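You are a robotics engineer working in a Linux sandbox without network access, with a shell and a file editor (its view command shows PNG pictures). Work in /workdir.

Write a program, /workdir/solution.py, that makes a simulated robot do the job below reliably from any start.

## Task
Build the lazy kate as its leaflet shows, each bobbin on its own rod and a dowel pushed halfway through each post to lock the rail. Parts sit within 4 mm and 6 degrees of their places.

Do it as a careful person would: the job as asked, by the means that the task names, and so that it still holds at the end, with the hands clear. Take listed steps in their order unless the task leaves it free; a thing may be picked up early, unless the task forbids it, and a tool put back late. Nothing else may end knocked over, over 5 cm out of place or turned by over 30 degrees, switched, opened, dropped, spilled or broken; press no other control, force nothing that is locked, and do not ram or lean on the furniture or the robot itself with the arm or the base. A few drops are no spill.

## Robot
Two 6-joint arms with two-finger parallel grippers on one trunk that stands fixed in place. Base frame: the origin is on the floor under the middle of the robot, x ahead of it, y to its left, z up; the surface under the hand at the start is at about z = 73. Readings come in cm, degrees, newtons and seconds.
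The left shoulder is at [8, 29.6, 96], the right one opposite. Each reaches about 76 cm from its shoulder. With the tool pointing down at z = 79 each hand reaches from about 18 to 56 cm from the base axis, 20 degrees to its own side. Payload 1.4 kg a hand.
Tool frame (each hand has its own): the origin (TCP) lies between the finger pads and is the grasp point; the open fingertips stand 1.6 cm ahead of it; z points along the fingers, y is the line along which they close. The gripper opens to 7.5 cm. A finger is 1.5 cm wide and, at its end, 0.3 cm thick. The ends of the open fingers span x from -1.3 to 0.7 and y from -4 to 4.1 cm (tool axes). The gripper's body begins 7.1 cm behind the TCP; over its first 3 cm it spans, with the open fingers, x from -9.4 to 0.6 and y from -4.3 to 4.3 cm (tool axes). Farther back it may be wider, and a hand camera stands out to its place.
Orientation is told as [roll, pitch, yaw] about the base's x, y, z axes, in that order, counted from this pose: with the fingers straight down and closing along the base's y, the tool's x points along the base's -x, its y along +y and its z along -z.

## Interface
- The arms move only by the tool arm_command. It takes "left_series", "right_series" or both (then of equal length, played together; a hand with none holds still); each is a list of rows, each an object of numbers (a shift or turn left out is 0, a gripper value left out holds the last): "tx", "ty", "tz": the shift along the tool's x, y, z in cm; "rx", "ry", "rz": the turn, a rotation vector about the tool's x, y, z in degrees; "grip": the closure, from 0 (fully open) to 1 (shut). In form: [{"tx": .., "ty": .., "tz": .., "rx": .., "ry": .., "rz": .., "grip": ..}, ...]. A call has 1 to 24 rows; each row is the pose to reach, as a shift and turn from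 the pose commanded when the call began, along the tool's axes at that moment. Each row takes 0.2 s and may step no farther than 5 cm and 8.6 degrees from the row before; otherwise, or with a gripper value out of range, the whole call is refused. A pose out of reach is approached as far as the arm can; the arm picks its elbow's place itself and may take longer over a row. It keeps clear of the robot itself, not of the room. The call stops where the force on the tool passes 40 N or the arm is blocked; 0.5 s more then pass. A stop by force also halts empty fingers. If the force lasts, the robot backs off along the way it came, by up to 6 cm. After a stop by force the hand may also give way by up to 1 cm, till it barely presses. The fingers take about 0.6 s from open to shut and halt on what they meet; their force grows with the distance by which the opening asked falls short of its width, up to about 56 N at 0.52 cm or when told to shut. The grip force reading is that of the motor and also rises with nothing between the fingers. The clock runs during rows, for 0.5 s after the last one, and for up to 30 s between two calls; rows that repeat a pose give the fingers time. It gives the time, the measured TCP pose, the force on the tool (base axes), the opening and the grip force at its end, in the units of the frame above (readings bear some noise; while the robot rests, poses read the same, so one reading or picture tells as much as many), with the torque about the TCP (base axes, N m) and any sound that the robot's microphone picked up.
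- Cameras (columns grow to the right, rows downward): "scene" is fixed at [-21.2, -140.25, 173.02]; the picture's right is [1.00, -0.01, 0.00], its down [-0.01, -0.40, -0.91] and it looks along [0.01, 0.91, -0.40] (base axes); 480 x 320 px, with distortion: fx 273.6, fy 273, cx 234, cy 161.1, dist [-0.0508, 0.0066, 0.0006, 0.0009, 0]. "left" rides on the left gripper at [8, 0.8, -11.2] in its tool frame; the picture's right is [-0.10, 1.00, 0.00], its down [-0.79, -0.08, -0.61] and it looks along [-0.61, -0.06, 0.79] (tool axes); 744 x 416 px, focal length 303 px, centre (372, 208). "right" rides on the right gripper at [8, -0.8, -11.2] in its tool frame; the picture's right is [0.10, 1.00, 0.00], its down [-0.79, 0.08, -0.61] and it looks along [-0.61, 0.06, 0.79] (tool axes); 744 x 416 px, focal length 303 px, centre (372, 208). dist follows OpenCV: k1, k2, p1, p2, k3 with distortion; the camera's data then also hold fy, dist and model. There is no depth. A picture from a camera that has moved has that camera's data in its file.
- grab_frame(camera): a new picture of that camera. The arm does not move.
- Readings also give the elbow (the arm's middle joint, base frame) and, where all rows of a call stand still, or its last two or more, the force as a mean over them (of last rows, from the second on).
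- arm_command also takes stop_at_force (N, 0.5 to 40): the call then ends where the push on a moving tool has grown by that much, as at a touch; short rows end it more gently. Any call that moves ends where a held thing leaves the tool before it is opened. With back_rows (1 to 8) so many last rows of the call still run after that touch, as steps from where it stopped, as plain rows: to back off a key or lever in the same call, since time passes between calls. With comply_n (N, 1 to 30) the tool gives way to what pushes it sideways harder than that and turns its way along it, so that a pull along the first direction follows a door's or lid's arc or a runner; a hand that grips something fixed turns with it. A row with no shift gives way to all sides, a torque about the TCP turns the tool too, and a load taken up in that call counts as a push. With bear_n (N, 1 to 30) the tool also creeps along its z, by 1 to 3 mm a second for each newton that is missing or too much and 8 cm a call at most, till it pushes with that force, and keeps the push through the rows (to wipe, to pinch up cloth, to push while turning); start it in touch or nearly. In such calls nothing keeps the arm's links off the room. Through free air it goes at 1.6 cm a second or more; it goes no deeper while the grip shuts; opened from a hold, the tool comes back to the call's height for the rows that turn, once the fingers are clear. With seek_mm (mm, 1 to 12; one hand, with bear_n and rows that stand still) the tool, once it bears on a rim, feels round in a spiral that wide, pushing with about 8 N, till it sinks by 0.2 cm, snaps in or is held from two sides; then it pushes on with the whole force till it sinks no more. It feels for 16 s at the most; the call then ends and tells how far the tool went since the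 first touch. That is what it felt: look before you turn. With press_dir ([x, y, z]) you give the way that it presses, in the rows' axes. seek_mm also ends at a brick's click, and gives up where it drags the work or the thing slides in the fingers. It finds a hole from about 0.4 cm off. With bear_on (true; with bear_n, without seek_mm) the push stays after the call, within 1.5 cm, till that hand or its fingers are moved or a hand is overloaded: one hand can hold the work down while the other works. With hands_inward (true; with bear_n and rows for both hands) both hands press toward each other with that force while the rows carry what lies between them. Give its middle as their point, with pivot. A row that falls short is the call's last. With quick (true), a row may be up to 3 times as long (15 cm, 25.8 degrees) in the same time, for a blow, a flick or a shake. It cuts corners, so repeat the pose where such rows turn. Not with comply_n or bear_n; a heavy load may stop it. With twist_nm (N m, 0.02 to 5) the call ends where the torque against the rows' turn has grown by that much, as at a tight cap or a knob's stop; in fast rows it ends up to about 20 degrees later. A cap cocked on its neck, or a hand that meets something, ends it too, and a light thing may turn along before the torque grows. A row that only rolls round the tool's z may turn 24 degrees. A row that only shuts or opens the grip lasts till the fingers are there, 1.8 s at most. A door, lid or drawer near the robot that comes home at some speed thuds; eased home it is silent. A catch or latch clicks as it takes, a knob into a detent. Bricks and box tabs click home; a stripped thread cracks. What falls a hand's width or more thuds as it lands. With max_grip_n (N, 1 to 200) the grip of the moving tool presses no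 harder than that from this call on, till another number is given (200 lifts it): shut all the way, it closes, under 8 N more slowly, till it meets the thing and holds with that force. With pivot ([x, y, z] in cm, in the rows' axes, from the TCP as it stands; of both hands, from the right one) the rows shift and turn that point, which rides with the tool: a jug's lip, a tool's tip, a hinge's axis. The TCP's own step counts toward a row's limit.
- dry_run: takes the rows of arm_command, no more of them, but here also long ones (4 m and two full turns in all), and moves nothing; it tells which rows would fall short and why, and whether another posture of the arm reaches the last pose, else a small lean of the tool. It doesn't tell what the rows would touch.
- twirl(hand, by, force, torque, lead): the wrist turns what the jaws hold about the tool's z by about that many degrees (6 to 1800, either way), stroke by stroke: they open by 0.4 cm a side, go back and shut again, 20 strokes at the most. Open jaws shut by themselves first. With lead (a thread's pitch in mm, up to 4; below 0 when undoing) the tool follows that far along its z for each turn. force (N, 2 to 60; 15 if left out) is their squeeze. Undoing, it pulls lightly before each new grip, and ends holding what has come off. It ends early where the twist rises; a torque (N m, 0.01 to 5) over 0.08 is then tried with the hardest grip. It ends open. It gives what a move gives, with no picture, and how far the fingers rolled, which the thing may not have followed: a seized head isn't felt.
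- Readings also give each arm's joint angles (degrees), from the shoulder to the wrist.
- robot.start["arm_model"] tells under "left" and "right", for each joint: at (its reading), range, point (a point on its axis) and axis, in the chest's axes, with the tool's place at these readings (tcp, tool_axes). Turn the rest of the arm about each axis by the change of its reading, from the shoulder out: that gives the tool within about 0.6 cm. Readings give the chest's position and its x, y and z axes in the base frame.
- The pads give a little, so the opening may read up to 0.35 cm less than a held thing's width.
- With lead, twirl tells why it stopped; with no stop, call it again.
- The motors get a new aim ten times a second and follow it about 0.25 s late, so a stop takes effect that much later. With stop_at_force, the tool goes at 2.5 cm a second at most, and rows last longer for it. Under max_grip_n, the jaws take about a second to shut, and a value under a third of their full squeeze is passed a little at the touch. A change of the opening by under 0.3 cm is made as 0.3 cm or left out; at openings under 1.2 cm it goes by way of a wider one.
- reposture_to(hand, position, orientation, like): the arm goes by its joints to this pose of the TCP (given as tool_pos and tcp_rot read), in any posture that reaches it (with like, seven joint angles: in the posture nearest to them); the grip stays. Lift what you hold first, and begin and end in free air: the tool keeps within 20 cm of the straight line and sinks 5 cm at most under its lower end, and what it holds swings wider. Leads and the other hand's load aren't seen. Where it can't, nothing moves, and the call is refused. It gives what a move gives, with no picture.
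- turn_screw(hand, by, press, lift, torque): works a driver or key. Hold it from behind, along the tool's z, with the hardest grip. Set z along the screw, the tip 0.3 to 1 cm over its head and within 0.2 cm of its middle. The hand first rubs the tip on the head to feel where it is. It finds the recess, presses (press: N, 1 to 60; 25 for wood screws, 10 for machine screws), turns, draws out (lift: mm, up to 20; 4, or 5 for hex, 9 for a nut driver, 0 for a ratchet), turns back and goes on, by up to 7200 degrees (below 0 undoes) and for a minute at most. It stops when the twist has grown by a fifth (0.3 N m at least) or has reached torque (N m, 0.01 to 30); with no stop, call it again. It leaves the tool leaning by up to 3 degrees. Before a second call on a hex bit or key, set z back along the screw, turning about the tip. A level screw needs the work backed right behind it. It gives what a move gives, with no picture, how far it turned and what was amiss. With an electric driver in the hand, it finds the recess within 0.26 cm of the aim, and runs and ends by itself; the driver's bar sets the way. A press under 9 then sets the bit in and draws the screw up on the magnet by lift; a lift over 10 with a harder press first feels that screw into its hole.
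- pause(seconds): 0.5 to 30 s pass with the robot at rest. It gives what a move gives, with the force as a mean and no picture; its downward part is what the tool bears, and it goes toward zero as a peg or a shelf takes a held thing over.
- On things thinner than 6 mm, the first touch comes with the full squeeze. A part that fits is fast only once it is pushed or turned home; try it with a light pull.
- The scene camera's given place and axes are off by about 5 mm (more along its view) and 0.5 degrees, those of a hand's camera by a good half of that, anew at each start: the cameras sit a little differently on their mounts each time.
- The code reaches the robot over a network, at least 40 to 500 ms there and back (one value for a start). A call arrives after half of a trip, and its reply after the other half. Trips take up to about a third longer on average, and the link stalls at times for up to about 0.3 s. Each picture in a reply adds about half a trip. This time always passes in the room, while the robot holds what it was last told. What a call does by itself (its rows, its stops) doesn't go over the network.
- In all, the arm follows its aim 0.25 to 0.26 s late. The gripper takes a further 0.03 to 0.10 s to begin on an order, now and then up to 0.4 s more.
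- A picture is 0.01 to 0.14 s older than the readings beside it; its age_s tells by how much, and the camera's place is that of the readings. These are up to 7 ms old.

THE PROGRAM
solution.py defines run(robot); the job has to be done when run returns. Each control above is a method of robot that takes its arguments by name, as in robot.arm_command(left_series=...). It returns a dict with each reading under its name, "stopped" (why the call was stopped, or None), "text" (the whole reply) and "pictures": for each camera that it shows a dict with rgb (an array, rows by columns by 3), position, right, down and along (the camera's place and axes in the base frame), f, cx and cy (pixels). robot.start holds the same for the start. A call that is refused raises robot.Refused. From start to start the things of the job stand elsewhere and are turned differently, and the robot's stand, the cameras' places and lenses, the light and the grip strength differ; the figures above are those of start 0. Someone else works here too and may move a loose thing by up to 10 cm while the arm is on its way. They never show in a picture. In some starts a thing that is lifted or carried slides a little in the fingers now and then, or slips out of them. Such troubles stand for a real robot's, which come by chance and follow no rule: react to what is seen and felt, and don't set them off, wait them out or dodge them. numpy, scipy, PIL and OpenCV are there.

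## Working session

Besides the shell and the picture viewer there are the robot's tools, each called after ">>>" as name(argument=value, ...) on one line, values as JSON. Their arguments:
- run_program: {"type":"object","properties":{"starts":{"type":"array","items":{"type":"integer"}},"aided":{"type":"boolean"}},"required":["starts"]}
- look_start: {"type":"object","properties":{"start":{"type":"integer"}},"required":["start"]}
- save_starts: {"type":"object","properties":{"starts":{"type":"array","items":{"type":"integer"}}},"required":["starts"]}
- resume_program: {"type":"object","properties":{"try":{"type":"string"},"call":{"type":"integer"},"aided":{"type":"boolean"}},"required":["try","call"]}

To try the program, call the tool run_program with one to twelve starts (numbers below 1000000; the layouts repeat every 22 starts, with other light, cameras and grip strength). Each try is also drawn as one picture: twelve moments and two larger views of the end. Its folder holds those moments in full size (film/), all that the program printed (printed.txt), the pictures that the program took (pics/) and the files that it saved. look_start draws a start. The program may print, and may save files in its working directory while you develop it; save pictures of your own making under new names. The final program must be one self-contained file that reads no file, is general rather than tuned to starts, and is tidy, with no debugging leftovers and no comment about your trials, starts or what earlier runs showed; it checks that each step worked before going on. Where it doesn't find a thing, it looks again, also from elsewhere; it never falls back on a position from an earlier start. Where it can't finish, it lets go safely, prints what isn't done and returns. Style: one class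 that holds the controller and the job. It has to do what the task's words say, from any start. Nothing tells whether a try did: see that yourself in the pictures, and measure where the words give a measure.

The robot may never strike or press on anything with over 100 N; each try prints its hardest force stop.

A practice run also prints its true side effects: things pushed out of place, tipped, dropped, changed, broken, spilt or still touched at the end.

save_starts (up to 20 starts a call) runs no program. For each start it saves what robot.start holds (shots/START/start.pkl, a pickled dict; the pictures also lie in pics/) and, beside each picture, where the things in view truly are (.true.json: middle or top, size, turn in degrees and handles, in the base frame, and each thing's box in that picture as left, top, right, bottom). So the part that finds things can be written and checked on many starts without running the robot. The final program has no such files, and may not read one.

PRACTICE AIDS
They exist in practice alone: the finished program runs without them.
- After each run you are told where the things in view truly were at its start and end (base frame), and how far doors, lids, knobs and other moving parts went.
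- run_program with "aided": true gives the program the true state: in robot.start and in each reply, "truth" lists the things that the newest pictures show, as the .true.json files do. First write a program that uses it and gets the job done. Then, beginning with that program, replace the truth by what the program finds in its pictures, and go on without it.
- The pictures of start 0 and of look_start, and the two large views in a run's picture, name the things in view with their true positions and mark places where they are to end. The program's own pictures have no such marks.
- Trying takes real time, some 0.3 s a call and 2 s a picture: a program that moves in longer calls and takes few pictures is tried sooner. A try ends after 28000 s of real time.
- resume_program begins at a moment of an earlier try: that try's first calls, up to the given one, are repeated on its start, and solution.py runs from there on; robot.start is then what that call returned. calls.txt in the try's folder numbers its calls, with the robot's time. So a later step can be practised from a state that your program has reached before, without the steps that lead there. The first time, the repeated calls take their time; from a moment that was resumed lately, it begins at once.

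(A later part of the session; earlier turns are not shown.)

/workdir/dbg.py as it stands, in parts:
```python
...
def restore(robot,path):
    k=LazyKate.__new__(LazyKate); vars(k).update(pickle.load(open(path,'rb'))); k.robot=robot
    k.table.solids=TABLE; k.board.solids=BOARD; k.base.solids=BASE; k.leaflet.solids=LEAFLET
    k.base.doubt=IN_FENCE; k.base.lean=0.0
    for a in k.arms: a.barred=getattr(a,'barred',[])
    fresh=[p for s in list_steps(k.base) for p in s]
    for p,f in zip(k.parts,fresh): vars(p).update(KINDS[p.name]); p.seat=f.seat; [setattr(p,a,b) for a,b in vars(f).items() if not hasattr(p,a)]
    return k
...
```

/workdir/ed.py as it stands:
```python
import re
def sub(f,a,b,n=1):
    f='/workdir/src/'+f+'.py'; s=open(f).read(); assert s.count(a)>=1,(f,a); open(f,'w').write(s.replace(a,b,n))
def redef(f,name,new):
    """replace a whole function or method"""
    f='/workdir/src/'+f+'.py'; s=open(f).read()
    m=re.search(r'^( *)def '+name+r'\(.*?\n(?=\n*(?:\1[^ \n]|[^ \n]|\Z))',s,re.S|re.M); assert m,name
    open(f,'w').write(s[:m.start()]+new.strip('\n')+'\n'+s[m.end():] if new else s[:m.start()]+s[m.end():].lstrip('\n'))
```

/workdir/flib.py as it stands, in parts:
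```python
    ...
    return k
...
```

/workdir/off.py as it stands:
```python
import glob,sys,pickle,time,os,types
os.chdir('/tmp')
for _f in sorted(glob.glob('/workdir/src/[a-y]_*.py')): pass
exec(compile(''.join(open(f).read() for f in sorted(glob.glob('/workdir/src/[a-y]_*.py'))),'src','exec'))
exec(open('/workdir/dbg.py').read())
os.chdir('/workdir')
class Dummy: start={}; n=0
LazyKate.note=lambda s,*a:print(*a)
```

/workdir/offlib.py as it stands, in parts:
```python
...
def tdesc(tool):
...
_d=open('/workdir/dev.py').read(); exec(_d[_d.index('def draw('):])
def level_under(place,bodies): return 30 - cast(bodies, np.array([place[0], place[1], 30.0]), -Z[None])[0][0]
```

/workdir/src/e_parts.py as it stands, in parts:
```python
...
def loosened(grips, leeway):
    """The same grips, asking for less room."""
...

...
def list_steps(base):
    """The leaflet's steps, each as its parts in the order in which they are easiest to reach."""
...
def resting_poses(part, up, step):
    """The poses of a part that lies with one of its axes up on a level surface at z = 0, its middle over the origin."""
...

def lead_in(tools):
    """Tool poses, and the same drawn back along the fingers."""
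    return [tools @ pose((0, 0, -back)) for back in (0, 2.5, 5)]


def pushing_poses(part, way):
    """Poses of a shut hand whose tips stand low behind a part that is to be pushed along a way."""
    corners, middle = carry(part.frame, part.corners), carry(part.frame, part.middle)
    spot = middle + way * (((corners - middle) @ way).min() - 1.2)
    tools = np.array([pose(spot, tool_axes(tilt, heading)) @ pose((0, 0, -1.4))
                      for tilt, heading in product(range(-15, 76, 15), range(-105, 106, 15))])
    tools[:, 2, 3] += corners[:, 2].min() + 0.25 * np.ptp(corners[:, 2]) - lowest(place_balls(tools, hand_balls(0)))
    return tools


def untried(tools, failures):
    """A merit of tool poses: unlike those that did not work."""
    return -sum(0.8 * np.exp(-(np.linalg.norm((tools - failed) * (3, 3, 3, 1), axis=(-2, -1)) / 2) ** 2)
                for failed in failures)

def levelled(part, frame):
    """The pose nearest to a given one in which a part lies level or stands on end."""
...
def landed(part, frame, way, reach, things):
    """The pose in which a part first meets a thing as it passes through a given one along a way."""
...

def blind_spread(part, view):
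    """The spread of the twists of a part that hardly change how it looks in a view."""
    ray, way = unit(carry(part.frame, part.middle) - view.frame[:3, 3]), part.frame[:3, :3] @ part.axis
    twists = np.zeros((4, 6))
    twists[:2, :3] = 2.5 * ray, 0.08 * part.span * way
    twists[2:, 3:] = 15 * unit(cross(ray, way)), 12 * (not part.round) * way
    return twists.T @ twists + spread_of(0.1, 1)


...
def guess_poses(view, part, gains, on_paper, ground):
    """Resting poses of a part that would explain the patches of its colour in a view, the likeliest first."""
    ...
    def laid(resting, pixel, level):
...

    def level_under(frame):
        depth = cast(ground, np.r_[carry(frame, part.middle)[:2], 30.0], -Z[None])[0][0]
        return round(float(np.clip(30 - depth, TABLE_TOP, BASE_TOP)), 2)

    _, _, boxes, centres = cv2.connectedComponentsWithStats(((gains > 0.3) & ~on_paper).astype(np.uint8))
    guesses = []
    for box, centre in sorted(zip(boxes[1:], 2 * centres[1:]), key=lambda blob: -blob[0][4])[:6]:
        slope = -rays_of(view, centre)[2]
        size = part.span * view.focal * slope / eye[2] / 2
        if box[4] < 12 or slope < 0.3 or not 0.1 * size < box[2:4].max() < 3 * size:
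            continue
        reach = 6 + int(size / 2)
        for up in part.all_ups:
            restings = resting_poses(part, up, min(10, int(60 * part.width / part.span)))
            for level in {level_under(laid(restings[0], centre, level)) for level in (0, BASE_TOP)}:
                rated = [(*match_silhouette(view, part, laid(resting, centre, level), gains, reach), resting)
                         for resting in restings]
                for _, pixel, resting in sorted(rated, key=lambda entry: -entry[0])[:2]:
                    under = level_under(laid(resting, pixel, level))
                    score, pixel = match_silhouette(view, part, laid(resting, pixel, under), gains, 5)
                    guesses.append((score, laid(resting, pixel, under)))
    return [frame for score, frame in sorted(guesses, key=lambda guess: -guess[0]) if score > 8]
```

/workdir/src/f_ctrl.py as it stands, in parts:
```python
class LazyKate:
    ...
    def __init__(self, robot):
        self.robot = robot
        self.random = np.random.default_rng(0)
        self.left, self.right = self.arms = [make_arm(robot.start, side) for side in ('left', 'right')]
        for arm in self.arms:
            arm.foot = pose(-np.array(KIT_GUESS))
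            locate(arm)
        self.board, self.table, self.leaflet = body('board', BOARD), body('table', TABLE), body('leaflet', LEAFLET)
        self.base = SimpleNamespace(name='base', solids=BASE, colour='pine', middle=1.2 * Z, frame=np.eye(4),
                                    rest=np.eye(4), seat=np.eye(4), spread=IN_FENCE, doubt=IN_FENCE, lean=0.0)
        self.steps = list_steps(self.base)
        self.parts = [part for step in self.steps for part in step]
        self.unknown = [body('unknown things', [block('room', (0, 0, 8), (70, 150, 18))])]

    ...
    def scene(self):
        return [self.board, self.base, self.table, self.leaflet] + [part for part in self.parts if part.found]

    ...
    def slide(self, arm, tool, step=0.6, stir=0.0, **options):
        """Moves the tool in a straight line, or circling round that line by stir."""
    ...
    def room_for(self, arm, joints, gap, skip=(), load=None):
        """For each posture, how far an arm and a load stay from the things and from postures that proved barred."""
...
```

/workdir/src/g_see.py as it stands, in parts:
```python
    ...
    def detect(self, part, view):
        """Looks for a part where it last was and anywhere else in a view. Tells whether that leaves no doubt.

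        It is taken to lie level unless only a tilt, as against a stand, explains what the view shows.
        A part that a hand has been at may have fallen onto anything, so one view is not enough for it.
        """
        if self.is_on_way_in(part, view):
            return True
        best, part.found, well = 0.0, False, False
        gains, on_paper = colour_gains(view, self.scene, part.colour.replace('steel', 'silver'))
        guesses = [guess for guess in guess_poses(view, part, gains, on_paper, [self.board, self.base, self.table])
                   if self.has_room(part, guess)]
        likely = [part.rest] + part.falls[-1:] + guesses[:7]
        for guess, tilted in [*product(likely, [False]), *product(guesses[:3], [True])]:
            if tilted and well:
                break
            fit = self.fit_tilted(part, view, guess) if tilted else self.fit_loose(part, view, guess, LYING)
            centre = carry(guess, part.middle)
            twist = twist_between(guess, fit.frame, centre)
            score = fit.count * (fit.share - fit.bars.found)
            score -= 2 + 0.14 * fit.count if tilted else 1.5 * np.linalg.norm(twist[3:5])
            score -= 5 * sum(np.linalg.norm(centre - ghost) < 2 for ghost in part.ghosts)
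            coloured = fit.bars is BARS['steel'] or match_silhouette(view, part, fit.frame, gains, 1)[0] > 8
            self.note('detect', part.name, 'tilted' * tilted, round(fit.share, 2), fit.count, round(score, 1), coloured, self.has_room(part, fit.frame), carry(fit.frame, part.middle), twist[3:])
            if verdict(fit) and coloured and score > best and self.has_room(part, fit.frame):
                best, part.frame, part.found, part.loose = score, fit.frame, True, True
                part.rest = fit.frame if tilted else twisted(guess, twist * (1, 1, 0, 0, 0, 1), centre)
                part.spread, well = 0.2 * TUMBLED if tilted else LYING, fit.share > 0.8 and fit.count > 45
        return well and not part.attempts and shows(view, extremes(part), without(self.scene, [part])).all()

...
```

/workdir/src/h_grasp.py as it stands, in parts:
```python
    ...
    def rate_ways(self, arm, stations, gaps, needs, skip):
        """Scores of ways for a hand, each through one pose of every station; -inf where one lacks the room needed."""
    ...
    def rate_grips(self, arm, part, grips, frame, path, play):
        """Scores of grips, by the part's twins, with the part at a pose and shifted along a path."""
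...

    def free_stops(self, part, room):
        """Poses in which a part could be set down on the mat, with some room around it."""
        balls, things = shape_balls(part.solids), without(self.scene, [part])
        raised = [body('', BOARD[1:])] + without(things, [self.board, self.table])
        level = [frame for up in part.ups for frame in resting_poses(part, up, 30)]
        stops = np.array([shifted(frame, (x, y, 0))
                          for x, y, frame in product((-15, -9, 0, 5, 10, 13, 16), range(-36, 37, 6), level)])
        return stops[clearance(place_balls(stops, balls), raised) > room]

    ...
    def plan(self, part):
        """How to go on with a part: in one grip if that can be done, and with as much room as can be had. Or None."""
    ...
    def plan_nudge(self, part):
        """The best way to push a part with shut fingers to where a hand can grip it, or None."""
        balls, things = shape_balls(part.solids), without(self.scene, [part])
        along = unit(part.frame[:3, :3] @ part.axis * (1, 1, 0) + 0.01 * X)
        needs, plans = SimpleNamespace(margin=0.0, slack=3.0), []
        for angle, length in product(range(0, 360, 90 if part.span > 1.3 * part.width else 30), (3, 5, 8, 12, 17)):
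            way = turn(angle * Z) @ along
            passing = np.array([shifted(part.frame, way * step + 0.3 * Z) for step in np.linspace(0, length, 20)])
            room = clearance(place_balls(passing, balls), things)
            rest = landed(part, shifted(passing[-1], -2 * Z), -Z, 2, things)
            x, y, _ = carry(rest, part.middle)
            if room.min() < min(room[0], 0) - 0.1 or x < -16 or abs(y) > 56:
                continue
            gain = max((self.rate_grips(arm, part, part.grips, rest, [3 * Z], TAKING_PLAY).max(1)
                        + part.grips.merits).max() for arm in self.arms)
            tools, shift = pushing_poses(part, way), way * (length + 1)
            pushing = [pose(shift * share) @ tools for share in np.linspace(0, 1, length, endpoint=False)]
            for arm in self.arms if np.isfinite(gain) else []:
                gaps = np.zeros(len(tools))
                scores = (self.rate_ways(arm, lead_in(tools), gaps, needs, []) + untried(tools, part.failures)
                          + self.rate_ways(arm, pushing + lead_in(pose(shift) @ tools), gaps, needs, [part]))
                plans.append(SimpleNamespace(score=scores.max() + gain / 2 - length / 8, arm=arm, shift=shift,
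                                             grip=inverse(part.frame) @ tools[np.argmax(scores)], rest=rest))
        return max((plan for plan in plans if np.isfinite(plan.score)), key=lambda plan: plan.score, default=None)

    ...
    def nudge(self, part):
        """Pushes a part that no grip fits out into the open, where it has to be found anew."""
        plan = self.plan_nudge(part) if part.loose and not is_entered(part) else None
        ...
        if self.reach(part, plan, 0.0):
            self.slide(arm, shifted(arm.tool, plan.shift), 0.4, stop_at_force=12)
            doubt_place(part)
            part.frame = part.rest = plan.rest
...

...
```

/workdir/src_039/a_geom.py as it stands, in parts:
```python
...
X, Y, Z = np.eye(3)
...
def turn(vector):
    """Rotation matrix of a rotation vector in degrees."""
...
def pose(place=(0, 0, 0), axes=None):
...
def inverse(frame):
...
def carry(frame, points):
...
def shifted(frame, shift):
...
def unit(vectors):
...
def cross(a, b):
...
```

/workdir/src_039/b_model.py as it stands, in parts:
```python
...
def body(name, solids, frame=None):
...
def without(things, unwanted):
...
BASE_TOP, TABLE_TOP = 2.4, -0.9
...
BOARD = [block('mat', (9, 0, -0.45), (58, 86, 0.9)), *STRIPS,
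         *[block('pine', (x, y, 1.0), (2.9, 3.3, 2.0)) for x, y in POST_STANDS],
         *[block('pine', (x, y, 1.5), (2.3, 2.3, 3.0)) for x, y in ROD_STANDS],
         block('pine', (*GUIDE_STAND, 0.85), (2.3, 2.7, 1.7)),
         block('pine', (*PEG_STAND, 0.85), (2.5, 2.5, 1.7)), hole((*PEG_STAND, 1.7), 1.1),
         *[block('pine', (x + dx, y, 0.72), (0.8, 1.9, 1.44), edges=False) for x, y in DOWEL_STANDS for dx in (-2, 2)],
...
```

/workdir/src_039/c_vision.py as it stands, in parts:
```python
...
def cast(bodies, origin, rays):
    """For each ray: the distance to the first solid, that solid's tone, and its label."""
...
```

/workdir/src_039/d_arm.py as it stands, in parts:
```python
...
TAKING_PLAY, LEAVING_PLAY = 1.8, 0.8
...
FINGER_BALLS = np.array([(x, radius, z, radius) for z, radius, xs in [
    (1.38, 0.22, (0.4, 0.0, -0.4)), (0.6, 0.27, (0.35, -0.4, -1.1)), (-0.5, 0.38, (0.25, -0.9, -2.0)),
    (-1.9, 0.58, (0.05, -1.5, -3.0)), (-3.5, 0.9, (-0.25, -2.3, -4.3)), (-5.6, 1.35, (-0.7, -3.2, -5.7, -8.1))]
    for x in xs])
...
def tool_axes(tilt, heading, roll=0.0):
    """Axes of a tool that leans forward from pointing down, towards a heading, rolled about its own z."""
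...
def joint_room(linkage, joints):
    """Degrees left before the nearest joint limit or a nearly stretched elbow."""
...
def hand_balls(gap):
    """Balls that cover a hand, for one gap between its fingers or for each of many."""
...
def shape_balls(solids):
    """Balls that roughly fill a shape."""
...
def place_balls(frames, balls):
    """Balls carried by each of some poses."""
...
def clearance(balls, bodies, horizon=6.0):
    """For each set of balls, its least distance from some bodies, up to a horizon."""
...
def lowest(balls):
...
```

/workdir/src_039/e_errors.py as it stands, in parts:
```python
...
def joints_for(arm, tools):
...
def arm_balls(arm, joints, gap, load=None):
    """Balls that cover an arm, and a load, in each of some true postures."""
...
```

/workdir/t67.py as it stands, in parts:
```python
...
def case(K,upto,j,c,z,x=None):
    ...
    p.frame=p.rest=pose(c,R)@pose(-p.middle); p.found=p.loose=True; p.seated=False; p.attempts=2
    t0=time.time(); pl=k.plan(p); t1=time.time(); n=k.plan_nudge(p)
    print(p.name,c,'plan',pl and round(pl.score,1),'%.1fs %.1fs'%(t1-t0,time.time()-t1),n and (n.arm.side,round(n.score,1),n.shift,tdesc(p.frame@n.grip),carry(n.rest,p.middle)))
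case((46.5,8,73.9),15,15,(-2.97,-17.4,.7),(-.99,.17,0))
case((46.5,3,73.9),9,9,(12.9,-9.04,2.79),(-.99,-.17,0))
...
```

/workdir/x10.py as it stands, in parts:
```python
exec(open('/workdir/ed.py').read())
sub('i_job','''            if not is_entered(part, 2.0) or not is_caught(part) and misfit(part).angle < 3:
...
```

```bash
cd /workdir && cat > t68.py <<'E'
exec(open('/workdir/t67.py').read().split('case((46.5,8')[0].replace("    t0=time.time(); pl=","    return k,p\n    t0=time.time(); pl="))
k,p=case((46.5,8,73.9),15,15,(-2.97,-17.4,.7),(-.99,.17,0))
n=k.plan_nudge(p); T=p.frame@n.grip; print(T, carry(T,(0,0,1.4)), n.shift)
b=arm_balls(n.arm,joints_for(n.arm,T),0.0); print({t.name:round(float(clearance(b,[t])),2) for t in k.scene})
print(carry(p.frame,p.corners).min(0),carry(p.frame,p.corners).max(0))
E
python t68.py
```

```text
[[ -0.48   0.26   0.84  -3.78]
 [  0.13   0.97  -0.22 -15.01]
 [ -0.87   0.    -0.5    4.35]
 [  0.     0.     0.     1.  ]] [ -2.61 -15.33   3.65] [-0.68 -3.94  0.  ]
{'board': 0.35, 'base': 0.7, 'table': 1.25, 'leaflet': 6.0, 'post': 6.0, 'rod': 6.0, 'washer': 6.0, 'yellow bobbin': 6.0, 'blue bobbin': 4.28, 'red bobbin': 6.0, 'rail': 2.56, 'dowel': 6.0, 'peg': 6.0, 'guide': 1.95}
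[ -7.13 -18.75   0.01] [  1.3  -15.95   1.39]
```

```bash
cd /workdir && python - <<'E'
exec(open('/workdir/ed.py').read())
sub('e_parts',"""    tools[:, 2, 3] += corners[:, 2].min() + 0.25 * np.ptp(corners[:, 2]) - lowest(place_balls(tools, hand_balls(0)))
""","""    tips = place_balls(tools, FINGER_BALLS[:3])
    tools[:, 2, 3] += corners[:, 2].min() + 0.3 * np.ptp(corners[:, 2]) - lowest(tips)
""")
sub('e_parts',"""    def level_under(frame):
        depth = cast(ground, np.r_[carry(frame, part.middle)[:2], 30.0], -Z[None])[0][0]
        return round(float(np.clip(30 - depth, TABLE_TOP, BASE_TOP)), 2)

""","")
sub('e_parts',"level_under(laid(restings[0], centre, level)) for level in (0, BASE_TOP)}","level_under(part, laid(restings[0], centre, level), ground) for level in (0, BASE_TOP)}")
sub('e_parts',"under = level_under(laid(resting, pixel, level))","under = level_under(part, laid(resting, pixel, level), ground)")
sub('e_parts',"def blind_spread(",'''def level_under(part, frame, ground):
    """The height of the ground under the middle of a part."""
    depth = cast(ground, np.r_[carry(frame, part.middle)[:2], 30.0], -Z[None])[0][0]
    return round(float(np.clip(30 - depth, TABLE_TOP, BASE_TOP)), 2)


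def blind_spread(''')
sub('h_grasp',"""            rest = landed(part, shifted(passing[-1], -2 * Z), -Z, 2, things)
            x, y, _ = carry(rest, part.middle)
            if room.min() < min(room[0], 0) - 0.1 or x < -16 or abs(y) > 56:
                continue
""","""            rest = levelled(part, passing[-1])
            rest = shifted(rest, (level_under(part, rest, self.ground) - carry(rest, part.corners)[:, 2].min()) * Z)
            x, y, _ = carry(rest, part.middle)
            if min(room.min() - min(room[0], 0), clearance(place_balls(rest, balls), things)) < -0.1:
                continue
            if x < -16 or abs(y) > 56:
                continue
""")
sub('g_see',"guess_poses(view, part, gains, on_paper, [self.board, self.base, self.table])","guess_poses(view, part, gains, on_paper, self.ground)")
sub('f_ctrl',"""        self.steps = list_steps(self.base)
""","""        self.ground = [self.board, self.base, self.table]
        self.steps = list_steps(self.base)
""")
sub('f_ctrl',"return [self.board, self.base, self.table, self.leaflet] + [part for part in self.parts if part.found]","return self.ground + [self.leaflet] + [part for part in self.parts if part.found]")
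E
sed -i 's/^def level_under(place,bodies)/def level_at(place,bodies)/' offlib.py; sed -i 's/    k.base.doubt=IN_FENCE; k.base.lean=0.0/    k.base.doubt=IN_FENCE; k.base.lean=0.0; k.ground=[k.board,k.base,k.table]/' dbg.py; grep -n "self.steps" src/*.py; python t67.py
```

```text
src/f_ctrl.py:15:        self.steps = list_steps(self.base)
src/f_ctrl.py:16:        self.parts = [part for step in self.steps for part in step]
guide (-2.97, -17.4, 0.7) plan None 1.3s 0.7s ('right', 5.6, array([ 8.87, -1.54,  0.  ]), 'tilt 45 head 30', array([  4.91, -18.77,   0.69]))
blue bobbin (12.9, -9.04, 2.79) plan None 3.6s 0.2s None
blue bobbin (11.94, -12.84, 2.79) plan None 3.6s 0.3s ('right', 6.8, array([-3.22, -8.4 ,  0.  ]), 'tilt 30 head 45', array([  9.08, -20.31,   2.79]))
red bobbin (11.9, 2, 2.79) plan None 3.7s 0.1s None
red bobbin (9.5, 2, 2.79) plan 2.9 1.0s 0.7s None
washer (2.2, 9.28, 2.65) plan None 3.1s 0.2s None
washer (1.2, 3.5, 2.65) plan None 3.2s 0.5s None
washer (8.6, 3.5, 0.25) plan 3.0 0.4s 0.5s None
rod (8.09, -1.27, 0.39) plan 4.0 0.6s 0.7s None
rod (6.85, -1.27, 0.39) plan None 2.0s 0.7s None
rod (-6.85, -1.27, 0.39) plan None 1.7s 0.5s None
dowel (6.8, -1.27, 0.35) plan None 3.8s 0.6s None
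dowel (8.8, -1.27, 0.35) plan None 4.0s 0.4s None
peg (7.8, 3, 1.1) plan None 1.5s 0.5s None
guide (-2.5, 0, 3.1) plan None 1.3s 0.3s None
guide (-7.4, 0, 0.7) plan None 1.3s 0.8s ('right', 5.6, array([ 0.18, 18.  ,  0.  ]), 'tilt 45 head 45', array([-7.23, 17.  ,  0.69]))
```

```bash
cd /workdir && cat > t68.py <<'E'
exec(open('/workdir/t67.py').read().split('case((46.5,8')[0].replace("    t0=time.time(); pl=","    return k,p\n    t0=time.time(); pl="))
def diag(self,part):
    print('==',part.name,carry(part.frame,part.middle))
    balls, things = shape_balls(part.solids), without(self.scene, [part])
    along = unit(part.frame[:3, :3] @ part.axis * (1, 1, 0) + 0.01 * X)
    for angle in range(0, 360, 90):
        way = turn(angle * Z) @ along; out=[]
        for length in (3,5,8,12,17):
            passing = np.array([shifted(part.frame, way * step + 0.3 * Z) for step in np.linspace(0, length, 20)])
            room = clearance(place_balls(passing, balls), things)
            rest = levelled(part, passing[-1])
            rest = shifted(rest, (level_under(part, rest, self.ground) - carry(rest, part.corners)[:, 2].min()) * Z)
            gain = max((self.rate_grips(arm, part, part.grips, rest, [3 * Z], TAKING_PLAY).max(1)+ part.grips.merits).max() for arm in self.arms)
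            out.append('%d:%.1f/%.1f/%.1f'%(length,room.min(),clearance(place_balls(rest, balls), things),gain))
        tools=pushing_poses(part,way); best=[]
        for arm in self.arms:
            st=lead_in(tools); slack=np.min([joint_room(arm.linkage,joints_for(arm,s)) for s in st],0)
            room=np.min([self.room_for(arm,joints_for(arm,s),0.0) for s in st],0); room[slack<3]=-9; i=np.argmax(room)
            b=arm_balls(arm,joints_for(arm,tools[i]),0.0)
            best.append((round(room[i],2),tdesc(tools[i]),[t.name for t in self.scene if clearance(b,[t])<0]))
        print(' ',way[:2],*out,best)
for a in [((46.5,3,73.9),9,9,(12.9,-9.04,2.79),(-.99,-.17,0)),((46.5,3,73.9),10,10,(11.9,2,2.79),(.93,-.36,0)),((46.5,3,73.9),6,6,(2.2,9.28,2.65),(0,0,1)),((46.5,3,73.9),3,3,(6.85,-1.27,.39),(0,1,0)),((46.5,3,73.9),12,12,(8.8,-1.27,.35),(0.6,1,0)),((46.5,3,73.9),15,15,(-2.5,0,3.1),(0,1,0))]: diag(*case(*a))
E
python t68.py
```

```text
== blue bobbin [12.9  -9.04  2.79]
  [-0.99 -0.17] 3:-0.9/-0.9/-inf 5:-1.4/-1.7/-inf 8:-1.6/-1.6/-inf 12:-1.8/-1.3/-inf 17:-1.8/-1.4/3.1 [(-1.07, 'tilt 60 head -60', ['board', 'table', 'blue bobbin']), (-0.78, 'tilt 45 head 60', ['blue bobbin'])]
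  [ 0.17 -0.99] 3:0.2/-0.0/-inf 5:-0.1/-0.3/1.1 8:-0.5/-0.5/1.9 12:-0.5/-0.5/2.0 17:-0.5/-0.0/2.0 [(1.09, 'tilt 45 head -75', []), (0.31, 'tilt 30 head 0', [])]
  [0.99 0.17] 3:-0.7/-0.9/-inf 5:-1.5/-1.5/-inf 8:-1.5/-1.4/-inf 12:-1.4/-1.4/-inf 17:-1.4/-0.0/-inf [(-1.24, 'tilt 30 head -45', ['post', 'rod', 'yellow bobbin']), (-0.11, 'tilt 15 head 105', ['blue bobbin'])]
  [-0.17  0.99] 3:0.3/-0.0/-inf 5:0.3/-0.0/-inf 8:0.1/-0.0/-inf 12:-0.3/-0.5/-inf 17:-0.9/-0.9/-0.2 [(-1.23, 'tilt 45 head -30', ['post', 'rod', 'blue bobbin']), (1.05, 'tilt 45 head 75', [])]
== red bobbin [11.9   2.    2.79]
  [ 0.93 -0.36] 3:-0.5/-0.5/-inf 5:-1.3/-1.5/-inf 8:-1.5/-1.4/-inf 12:-1.5/-1.3/-inf 17:-1.5/-0.0/-inf [(0.01, 'tilt 45 head -105', []), (-1.54, 'tilt 30 head 45', ['base', 'rod', 'yellow bobbin'])]
  [0.36 0.93] 3:0.3/-0.0/-inf 5:0.0/-0.2/-inf 8:-0.5/-0.5/-inf 12:-1.0/-1.2/1.4 17:-1.4/-1.4/0.8 [(0.14, 'tilt 30 head -75', []), (1.06, 'tilt 45 head 90', [])]
  [-0.93  0.36] 3:-1.4/-1.3/-inf 5:-1.4/-1.7/-1.6 8:-1.4/-1.1/-0.6 12:-1.5/-0.7/2.4 17:-1.5/-0.5/4.3 [(-1.02, 'tilt 45 head -60', ['red bobbin']), (-0.84, 'tilt 45 head 45', ['red bobbin'])]
  [-0.36 -0.93] 3:-0.3/-0.5/-inf 5:-0.9/-0.9/-inf 8:-1.4/-1.3/-inf 12:-1.4/-1.7/-inf 17:-1.4/-1.7/0.4 [(0.93, 'tilt 45 head -60', []), (-1.13, 'tilt 45 head 60', ['blue bobbin', 'red bobbin'])]
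== washer [2.2  9.28 2.65]
  [1. 0.] 3:0.0/0.0/-inf 5:0.0/-0.5/-inf 8:0.0/-0.0/-inf 12:0.0/-0.0/-inf 17:-0.5/-0.2/-inf [(-0.1, 'tilt 45 head 30', ['post']), (-0.1, 'tilt 45 head 30', ['post'])]
  [0. 1.] 3:-0.8/-0.5/-inf 5:-0.8/-0.5/-inf 8:-0.8/-0.5/-inf 12:-0.8/-0.0/-inf 17:-0.8/-0.5/-inf [(-0.09, 'tilt 0 head 0', ['rod']), (-0.43, 'tilt 60 head 15', ['board', 'rod'])]
  [-1.  0.] 3:-0.2/0.0/-inf 5:-0.2/0.0/-inf 8:-0.2/-1.1/-inf 12:-0.1/-0.0/-inf 17:-0.2/-0.5/-inf [(-0.27, 'tilt 0 head 0', ['post']), (-0.92, 'tilt 60 head 30', ['board', 'rod'])]
  [-0. -1.] 3:-0.5/0.0/-inf 5:-0.5/0.0/-inf 8:-0.5/-0.3/-inf 12:-0.5/0.0/-inf 17:-0.4/-0.5/-inf [(-0.8, 'tilt 15 head -135', ['post']), (-1.32, 'tilt 60 head 30', ['board', 'post', 'rod'])]
== rod [ 6.85 -1.27  0.39]
  [0.01 1.  ] 3:0.1/0.0/-inf 5:0.1/0.0/-inf 8:0.1/0.0/-inf 12:0.1/0.0/-inf 17:0.1/0.0/-inf [(-0.47, 'tilt 45 head -90', ['base']), (0.15, 'tilt 15 head 105', [])]
  [-1.    0.01] 3:-1.1/0.0/-inf 5:-1.1/-0.0/-inf 8:-1.1/0.0/-inf 12:-1.1/0.0/-inf 17:-1.1/0.0/-inf [(0.23, 'tilt 30 head -30', []), (0.23, 'tilt 45 head 90', [])]
  [-0.01 -1.  ] 3:0.0/0.0/-inf 5:0.0/0.0/-inf 8:-0.0/-0.0/-inf 12:-0.0/-0.1/-inf 17:-0.1/0.0/-inf [(0.11, 'tilt 30 head -105', []), (-0.55, 'tilt 45 head 30', ['board', 'base'])]
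  [ 1.   -0.01] 3:0.1/0.0/-inf 5:0.1/0.0/-inf 8:0.1/0.0/-inf 12:-0.5/-0.7/-inf 17:-0.5/0.0/-inf [(-0.92, 'tilt 45 head -105', ['base']), (-0.92, 'tilt 45 head 105', ['base', 'rod'])]
== dowel [ 8.8  -1.27  0.35]
  [0.52 0.85] 3:0.3/0.0/-inf 5:0.3/0.0/-inf 8:0.3/0.0/-inf 12:0.3/0.0/-inf 17:-0.6/-0.5/-inf [(-2.02, 'tilt 45 head -90', ['board', 'base', 'rod', 'rod', 'yellow bobbin', 'blue bobbin', 'red bobbin', 'rail']), (-1.33, 'tilt 15 head 0', ['board', 'base', 'blue bobbin', 'rail'])]
  [-0.85  0.52] 3:-1.0/-1.2/-inf 5:-1.0/-0.3/-inf 8:-1.0/-0.5/-inf 12:-1.0/-0.5/-inf 17:-1.0/-1.3/-inf [(0.21, 'tilt 45 head -90', []), (0.21, 'tilt 45 head 90', [])]
  [-0.52 -0.85] 3:-0.3/-0.5/-inf 5:-1.0/-1.2/-inf 8:-1.0/0.0/-inf 12:-1.0/-0.7/-inf 17:-1.0/-1.3/1.5 [(0.21, 'tilt 45 head -75', []), (-0.31, 'tilt 45 head 75', ['base'])]
  [ 0.85 -0.52] 3:0.3/0.0/-inf 5:0.3/0.0/-inf 8:0.3/0.0/-inf 12:-0.6/-0.5/-inf 17:-0.6/0.0/-inf [(-1.1, 'tilt 30 head -90', ['yellow bobbin', 'rail']), (-1.14, 'tilt 45 head 90', ['yellow bobbin', 'blue bobbin', 'rail'])]
== guide [-2.5  0.   3.1]
  [0.01 1.  ] 3:-0.0/0.0/-inf 5:-0.0/-0.0/-inf 8:-0.6/-0.5/-inf 12:-0.6/-0.5/-inf 17:-0.6/-1.2/-inf [(0.08, 'tilt 60 head 15', []), (0.08, 'tilt 60 head 45', [])]
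  [-1.    0.01] 3:0.0/0.0/-inf 5:0.0/0.0/-inf 8:0.0/0.0/0.0 12:0.0/0.0/0.6 17:0.0/0.0/1.1 [(-0.94, 'tilt 60 head 0', ['washer', 'yellow bobbin', 'guide']), (-0.95, 'tilt 60 head 0', ['washer', 'yellow bobbin', 'guide'])]
  [-0.01 -1.  ] 3:0.0/0.0/-inf 5:0.0/0.0/-inf 8:0.0/0.0/-inf 12:0.0/0.0/-inf 17:0.0/-0.9/-inf [(0.08, 'tilt 60 head 30', []), (0.08, 'tilt 60 head 15', [])]
  [ 1.   -0.01] 3:-0.7/-0.9/-inf 5:-0.7/-0.9/-inf 8:-0.7/0.0/-inf 12:-0.7/0.0/-inf 17:-0.7/0.0/-inf [(0.42, 'tilt 45 head -30', []), (0.42, 'tilt 45 head 0', [])]
```

```bash
cd /workdir && python - <<'E'
exec(open('/workdir/ed.py').read())
sub('e_parts',"(((corners - middle) @ way).min() - 1.2)","(((corners - middle) @ way).min() - 1)")
sub('e_parts',"def lead_in(",'''def pushing_ways(part):
    """Level ways in which a part can be pushed without glancing off: a long one only along or across itself."""
    ways = np.array([turn(angle * Z) @ X for angle in range(0, 360, 15)])
    along = (part.frame[:3, :3] @ part.axis) * (1, 1, 0) * (part.span > 1.3 * part.width)
    return ways[np.abs(ways @ along * cross(ways, along)[:, 2]) < 0.38]


def lead_in(''')
redef('h_grasp','plan_nudge','''
    def pushed(self, part, shift):
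        """Where a part comes to lie if it is pushed by a shift. None if it meets a thing or nears the table's edge."""
        balls, things = shape_balls(part.solids), without(self.scene, [part])
        passing = np.array([shifted(part.frame, shift * share + 0.3 * Z) for share in np.linspace(0, 1, 25)])
        rest = levelled(part, passing[-1])
        rest = shifted(rest, (level_under(part, rest, self.ground) - carry(rest, part.corners)[:, 2].min()) * Z)
        room, (x, y, _) = clearance(place_balls(np.r_[passing, [rest]], balls), things), carry(rest, part.middle)
        return rest if room.min() > min(room[0], 0) - 0.25 and x > -16 and abs(y) < 56 else None

    def plan_nudge(self, part):
        """The best way to push a part with shut fingers to where a hand can grip it, or None."""
        grips, plans = loosened(part.grips, 0.35), []
        for way, length in product(pushing_ways(part), (3, 5, 8, 12, 17, 24)):
            rest = self.pushed(part, way * length)
            if rest is None:
                continue
            gain = max(self.rate_grips(arm, part, grips, rest, [3 * Z], TAKING_PLAY).max() for arm in self.arms)
            tools, shift = pushing_poses(part, way), way * (length + 0.6)
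            pushing, gaps = [pose(way * step) @ tools for step in range(1, length + 1)], np.zeros(len(tools))
            for arm in self.arms if np.isfinite(gain) else []:
                scores = (self.rate_ways(arm, lead_in(tools), gaps, grips, []) + untried(tools, part.failures)
                          + self.rate_ways(arm, pushing + lead_in(pose(shift) @ tools), gaps, grips, [part]))
                plans.append(SimpleNamespace(score=scores.max() + gain - length / 8, arm=arm, shift=shift, rest=rest,
                                             grip=inverse(part.frame) @ tools[np.argmax(scores)]))
        return max((plan for plan in plans if np.isfinite(plan.score)), key=lambda plan: plan.score, default=None)
''')
E
python t67.py
```

```text
guide (-2.97, -17.4, 0.7) plan None 1.2s 2.5s ('right', 10.6, array([-3.48,  0.93,  0.  ]), 'tilt 45 head 45', array([ -5.87, -16.62,   0.69]))
blue bobbin (12.9, -9.04, 2.79) plan None 3.4s 0.8s ('right', 10.0, array([-0. , -8.6,  0. ]), 'tilt 45 head 60', array([ 12.9 , -17.04,   2.79]))
blue bobbin (11.94, -12.84, 2.79) plan None 3.3s 1.1s ('right', 12.4, array([-0. , -8.6,  0. ]), 'tilt 30 head 45', array([ 11.94, -20.84,   2.79]))
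red bobbin (11.9, 2, 2.79) plan None 3.6s 0.8s ('left', 9.3, array([0. , 8.6, 0. ]), 'tilt 45 head -75', array([11.9 , 10.  ,  2.79]))
red bobbin (9.5, 2, 2.79) plan 2.9 0.9s 2.5s ('left', 9.0, array([ 0.93, -3.48,  0.  ]), 'tilt 30 head -90', array([10.28, -0.9 ,  2.79]))
washer (2.2, 9.28, 2.65) plan None 2.9s 0.8s None
washer (1.2, 3.5, 2.65) plan None 2.8s 2.3s None
washer (8.6, 3.5, 0.25) plan 3.0 0.3s 2.1s ('left', 7.9, array([1.8 , 3.12, 0.  ]), 'tilt 30 head -90', array([10.1 ,  6.1 ,  0.25]))
rod (8.09, -1.27, 0.39) plan 4.0 0.5s 2.7s ('left', 8.9, array([-0. , -3.6,  0. ]), 'tilt 15 head -15', array([ 8.09, -4.27,  0.39]))
rod (6.85, -1.27, 0.39) plan None 1.7s 2.1s None
rod (-6.85, -1.27, 0.39) plan None 1.6s 2.3s ('left', 9.6, array([ -0. , -12.6,   0. ]), 'tilt 45 head -30', array([ -6.85, -13.27,   0.39]))
dowel (6.8, -1.27, 0.35) plan None 3.4s 1.9s None
dowel (8.8, -1.27, 0.35) plan None 3.6s 1.3s None
peg (7.8, 3, 1.1) plan None 1.3s 1.4s None
guide (-2.5, 0, 3.1) plan None 1.2s 1.3s ('left', 6.9, array([ -0. , -24.6,   0. ]), 'tilt 60 head -15', array([ -2.5 , -24.  ,   0.69]))
guide (-7.4, 0, 0.7) plan None 1.2s 2.8s ('right', 9.5, array([ 0. , 17.6,  0. ]), 'tilt 45 head 45', array([-7.4 , 17.  ,  0.69]))
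```

```bash
cd /workdir && cat > t68.py <<'E'
exec(open('/workdir/t67.py').read().split('case((46.5,8')[0].replace("    t0=time.time(); pl=","    return k,p\n    t0=time.time(); pl="))
def diag(self,part):
    print('==',part.name,carry(part.frame,part.middle)); grips=loosened(part.grips,.35)
    for way in pushing_ways(part):
        out=[]; tools=pushing_poses(part,way); gaps=np.zeros(len(tools))
        start=[self.rate_ways(a,lead_in(tools),gaps,grips,[]) for a in self.arms]
        if not np.isfinite(start).any(): continue
        for length in (3,5,8,12,17,24):
            rest=self.pushed(part,way*length)
            if rest is None: continue
            gain=max(self.rate_grips(arm, part, grips, rest, [3 * Z], TAKING_PLAY).max() for arm in self.arms)
            pushing=[pose(way * step) @ tools for step in range(1, length + 1)]
            sc=max((s+self.rate_ways(a,pushing+lead_in(pose(way*(length+.6))@tools),gaps,grips,[part])).max() for a,s in zip(self.arms,start))
            out.append('%d:%.1f/%.1f'%(length,gain,sc))
        if out: print(' ',way[:2],*out)
for a in [((46.5,3,73.9),6,6,(2.2,9.28,2.65),(0,0,1)),((46.5,3,73.9),6,6,(1.2,3.5,2.65),(0,0,1)),((46.5,3,73.9),3,3,(6.85,-1.27,.39),(0,1,0)),((46.5,3,73.9),12,12,(8.8,-1.27,.35),(0.6,1,0)),((46.5,3,73.9),14,14,(7.8,3,1.1),(0,1,0))]: diag(*case(*a))
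E
python t68.py
```

```text
== washer [2.2  9.28 2.65]
== washer [1.2  3.5  2.65]
  [1. 0.] 3:-inf/-inf 8:3.5/-inf 12:3.9/-inf
  [0.97 0.26] 3:-inf/-inf 8:2.6/-inf 12:3.9/-inf
  [0.87 0.5 ] 3:-inf/-inf 5:2.5/-inf 12:4.1/-inf 17:4.1/-inf
  [0.71 0.71] 3:1.2/-inf 5:-inf/-inf 12:3.9/-inf 17:4.3/-inf
  [-0.71 -0.71] 3:1.2/-inf 5:4.0/-inf 8:4.4/-inf 17:4.4/-inf 24:4.4/-inf
  [ 0.71 -0.71] 3:-inf/-inf 5:-inf/-inf 12:2.4/-inf 17:3.9/-inf
  [ 0.87 -0.5 ] 3:-inf/-inf 5:1.7/-inf 12:2.3/-inf 17:1.2/-inf
  [ 0.97 -0.26] 3:-inf/-inf 8:-inf/-inf 12:2.2/-inf
== rod [ 6.85 -1.27  0.39]
  [0. 1.] 3:-inf/-inf 5:-inf/-inf 8:-inf/-inf 12:-inf/-inf 17:4.2/-inf 24:4.2/-inf
  [-0. -1.] 3:-inf/3.9 5:-inf/3.0 8:-inf/-inf 12:3.4/-inf 17:4.0/-inf 24:4.3/-inf
== dowel [ 8.8  -1.27  0.35]
  [-0.26 -0.97] 3:-inf/4.7
== peg [7.8 3.  1.1]
  [-0. -1.] 3:-inf/-inf 5:-inf/-inf 8:-inf/-inf 12:-inf/-inf 17:-inf/-inf 24:4.0/-inf
```

```bash
cd /workdir && python - <<'E'
exec(open('/workdir/ed.py').read())
redef('e_parts','pushing_poses','''
def pushing_poses(part, way):
    """Poses of a shut hand that is to move a part along a way, and their merits.

    Its tips stand low behind the part, to push it, or else on top of it, to drag it.
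    """
    corners, middle = carry(part.frame, part.corners), carry(part.frame, part.middle)
    behind = middle + way * (((corners - middle) @ way).min() - 1) - 0.2 * np.ptp(corners[:, 2]) * Z
    on_top = middle + (20 - cast([part], middle + 20 * Z, -Z[None])[0][0]) * Z
    axes = np.array([pose(axes=tool_axes(*angles)) for angles in product(range(-15, 76, 15), range(-105, 106, 15))])
    tips = place_balls(axes, FINGER_BALLS[:3])
    axes[:, :3, 3] = -np.column_stack([tips[:, 1, :2], lowest(tips)])
    return np.r_[pose(behind) @ axes, pose(on_top) @ axes], np.repeat([0.0, -4.0], len(axes))
''')
sub('h_grasp',"tools, shift = pushing_poses(part, way), way * (length + 0.6)","(tools, merits), shift = pushing_poses(part, way), way * (length + 0.6)")
sub('h_grasp',"""                scores = (self.rate_ways(arm, lead_in(tools), gaps, grips, []) + untried(tools, part.failures)
                          + self.rate_ways(arm, pushing + lead_in(pose(shift) @ tools), gaps, grips, [part]))
""","""                scores = merits + untried(tools, part.failures) + self.rate_ways(arm, lead_in(tools), gaps, grips, [])
                scores += self.rate_ways(arm, pushing + lead_in(pose(shift) @ tools), gaps, grips, [part])
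""")
sub('h_grasp',"""            gain = max(self.rate_grips(arm, part, grips, rest, [3 * Z], TAKING_PLAY).max() for arm in self.arms)
""","""            gain = max(self.rate_grips(arm, part, grips, rest, [3 * Z], TAKING_PLAY).max() for arm in self.arms)
            gain += min(self.room_around(part, rest), 2.5) - length / 6
""")
sub('h_grasp',"score=scores.max() + gain - length / 8, arm","score=scores.max() + gain, arm")
redef('h_grasp','free_stops','''
    def room_around(self, part, frames):
        """For each pose of a part, how far it is from all that rises from the mat."""
        raised = [body('', BOARD[1:])] + without(self.scene, [part, self.board, self.table])
        return clearance(place_balls(frames, shape_balls(part.solids)), raised)

    def free_stops(self, part, room):
        """Poses in which a part could be set down on the mat, with some room around it."""
        level = [frame for up in part.ups for frame in resting_poses(part, up, 30)]
        stops = np.array([shifted(frame, (x, y, 0))
                          for x, y, frame in product((-15, -9, 0, 5, 10, 13, 16), range(-36, 37, 6), level)])
        return stops[self.room_around(part, stops) > room]
''')
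sub('h_grasp',"""            self.slide(arm, shifted(arm.tool, plan.shift), 0.4, stop_at_force=12)
""","""            start = shifted(part.frame @ plan.grip, -0.3 * Z)
            self.slide(arm, start, stop_at_force=12)
            self.slide(arm, shifted(start, plan.shift), 0.4, stop_at_force=15)
""")
E
sed -i "s/tdesc(p.frame@n.grip),carry/tdesc(p.frame@n.grip),'tip',carry(p.frame@n.grip,(0,0,1.4)),carry/" t67.py; python t67.py
```

```text
guide (-2.97, -17.4, 0.7) plan None 1.2s 3.8s ('right', 13.0, array([ 7.45, -4.3 ,  0.  ]), 'tilt 45 head 30', 'tip', array([ -7.19, -15.07,   0.91]), array([  3.96, -21.4 ,   0.69]))
blue bobbin (12.9, -9.04, 2.79) plan None 3.4s 1.0s ('left', 10.2, array([-0. , -3.6,  0. ]), 'tilt 45 head -75', 'tip', array([12.69, -4.51,  2.16]), array([ 12.9 , -12.04,   2.79]))
blue bobbin (11.94, -12.84, 2.79) plan None 3.5s 1.4s ('right', 14.2, array([ -0. , -12.6,   0. ]), 'tilt 30 head 45', 'tip', array([12.1 , -7.58,  2.08]), array([ 11.94, -24.84,   2.79]))
red bobbin (11.9, 2, 2.79) plan None 3.6s 1.0s ('left', 9.8, array([0. , 8.6, 0. ]), 'tilt 45 head -75', 'tip', array([11.69, -3.48,  2.16]), array([11.9 , 10.  ,  2.79]))
red bobbin (9.5, 2, 2.79) plan 2.9 0.9s 3.3s ('left', 10.5, array([ 0.93, -3.48,  0.  ]), 'tilt 15 head -90', 'tip', array([8.02, 8.32, 1.98]), array([10.28, -0.9 ,  2.79]))
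washer (2.2, 9.28, 2.65) plan None 3.0s 1.0s None
washer (1.2, 3.5, 2.65) plan None 2.9s 3.6s ('left', 5.4, array([-10.91,  -6.3 ,   0.  ]), 'tilt 60 head -15', 'tip', array([1.16, 3.28, 3.46]), array([-9.19, -2.5 ,  0.25]))
washer (8.6, 3.5, 0.25) plan 3.0 0.3s 2.8s ('left', 9.6, array([2.23, 8.31, 0.  ]), 'tilt 30 head -90', 'tip', array([7.58, 0.52, 0.55]), array([10.67, 11.23,  0.25]))
rod (8.09, -1.27, 0.39) plan 4.0 0.5s 3.1s ('left', 10.1, array([-0. , -3.6,  0. ]), 'tilt 15 head -15', 'tip', array([8.04, 7.02, 0.54]), array([ 8.09, -4.27,  0.39]))
rod (6.85, -1.27, 0.39) plan None 1.8s 2.7s ('left', 8.4, array([3.48, 0.93, 0.  ]), 'tilt 30 head -30', 'tip', array([ 6.75, -1.47,  1.14]), array([ 9.75, -0.49,  0.39]))
rod (-6.85, -1.27, 0.39) plan None 1.8s 3.7s ('left', 10.5, array([-3.48,  0.93,  0.  ]), 'tilt 15 head -45', 'tip', array([-7.  , -1.43,  1.04]), array([-9.75, -0.49,  0.39]))
dowel (6.8, -1.27, 0.35) plan None 3.9s 2.5s None
dowel (8.8, -1.27, 0.35) plan None 4.0s 1.6s None
peg (7.8, 3, 1.1) plan None 1.4s 1.8s None
guide (-2.5, 0, 3.1) plan None 1.4s 2.4s ('right', 9.8, array([-8.31,  2.23,  0.  ]), 'tilt 60 head 30', 'tip', array([-2.38, -0.18,  4.35]), array([-10.23,   2.07,   0.69]))
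guide (-7.4, 0, 0.7) plan None 1.4s 5.2s ('left', 11.4, array([-3.48,  0.93,  0.  ]), 'tilt 0 head 0', 'tip', array([-7.61,  0.06,  1.59]), array([-10.3 ,   0.78,   0.69]))
```

```bash
cd /workdir; ls; wc -l src/*; cmp solution.py final_039.py && echo same
```

```text
ba.py
base0.py
bears.py
big.py
cams.pkl
cases.pkl
crop.py
dbg.py
dev.py
ed.py
fin.py
final_029.py
final_030.py
final_034.py
final_039.py
flib.py
inj.py
inj_stop.py
kin0.py
lg
lib0.py
logs
mk.py
mkcases.py
mont.py
mp.py
off.py
offlib.py
ov.py
p1.py
pics
rep.py
res.py
rough.py
runs
seeks.py
sheet.py
shots
show.py
show2.py
solution.py
src
src_022
src_023
src_024
src_025
src_026
src_027
src_028
src_029
src_029pre
src_030
src_034
src_037
src_038
src_039
start0
t1.py
t10.py
t11.py
t12.py
t13.py
t14.py
t15.py
t16.py
t17.py
t18.py
t19.py
t2.py
t20.py
t21.py
t22.py
t23.py
t24.py
t25.py
t26.py
t27.py
t28.py
t29.py
t3.py
t30.py
t31.py
t32.py
t33.py
t34.py
t35.py
t36.py
t37.py
t38.py
t39.py
t4.py
t40.py
t41.py
t42.py
t43.py
t44.py
t45.py
t46.py
t47.py
t48.py
t49.py
t5.py
t50.py
t51.py
t52.py
t53.py
t54.py
t55.py
t56.py
t57.py
t58.py
t59.py
t6.py
t60.py
t61.py
t62.py
t63.py
t64.py
t65.py
t66.py
t67.py
t68.py
t7.py
t8.py
t9.py
tab.py
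v
x1.py
x10.py
x2.py
x3.py
x4.py
x5.py
x6.py
x7.py
x8.py
x9.py
xlib.py
xlib2.py
    73 src/a_geom.py
    98 src/b_model.py
   344 src/c_vision.py
   288 src/d_arm.py
   144 src/e_errors.py
   478 src/e_parts.py
   203 src/f_ctrl.py
   327 src/g_see.py
   290 src/h_grasp.py
   274 src/i_job.py
  2519 total
same
```

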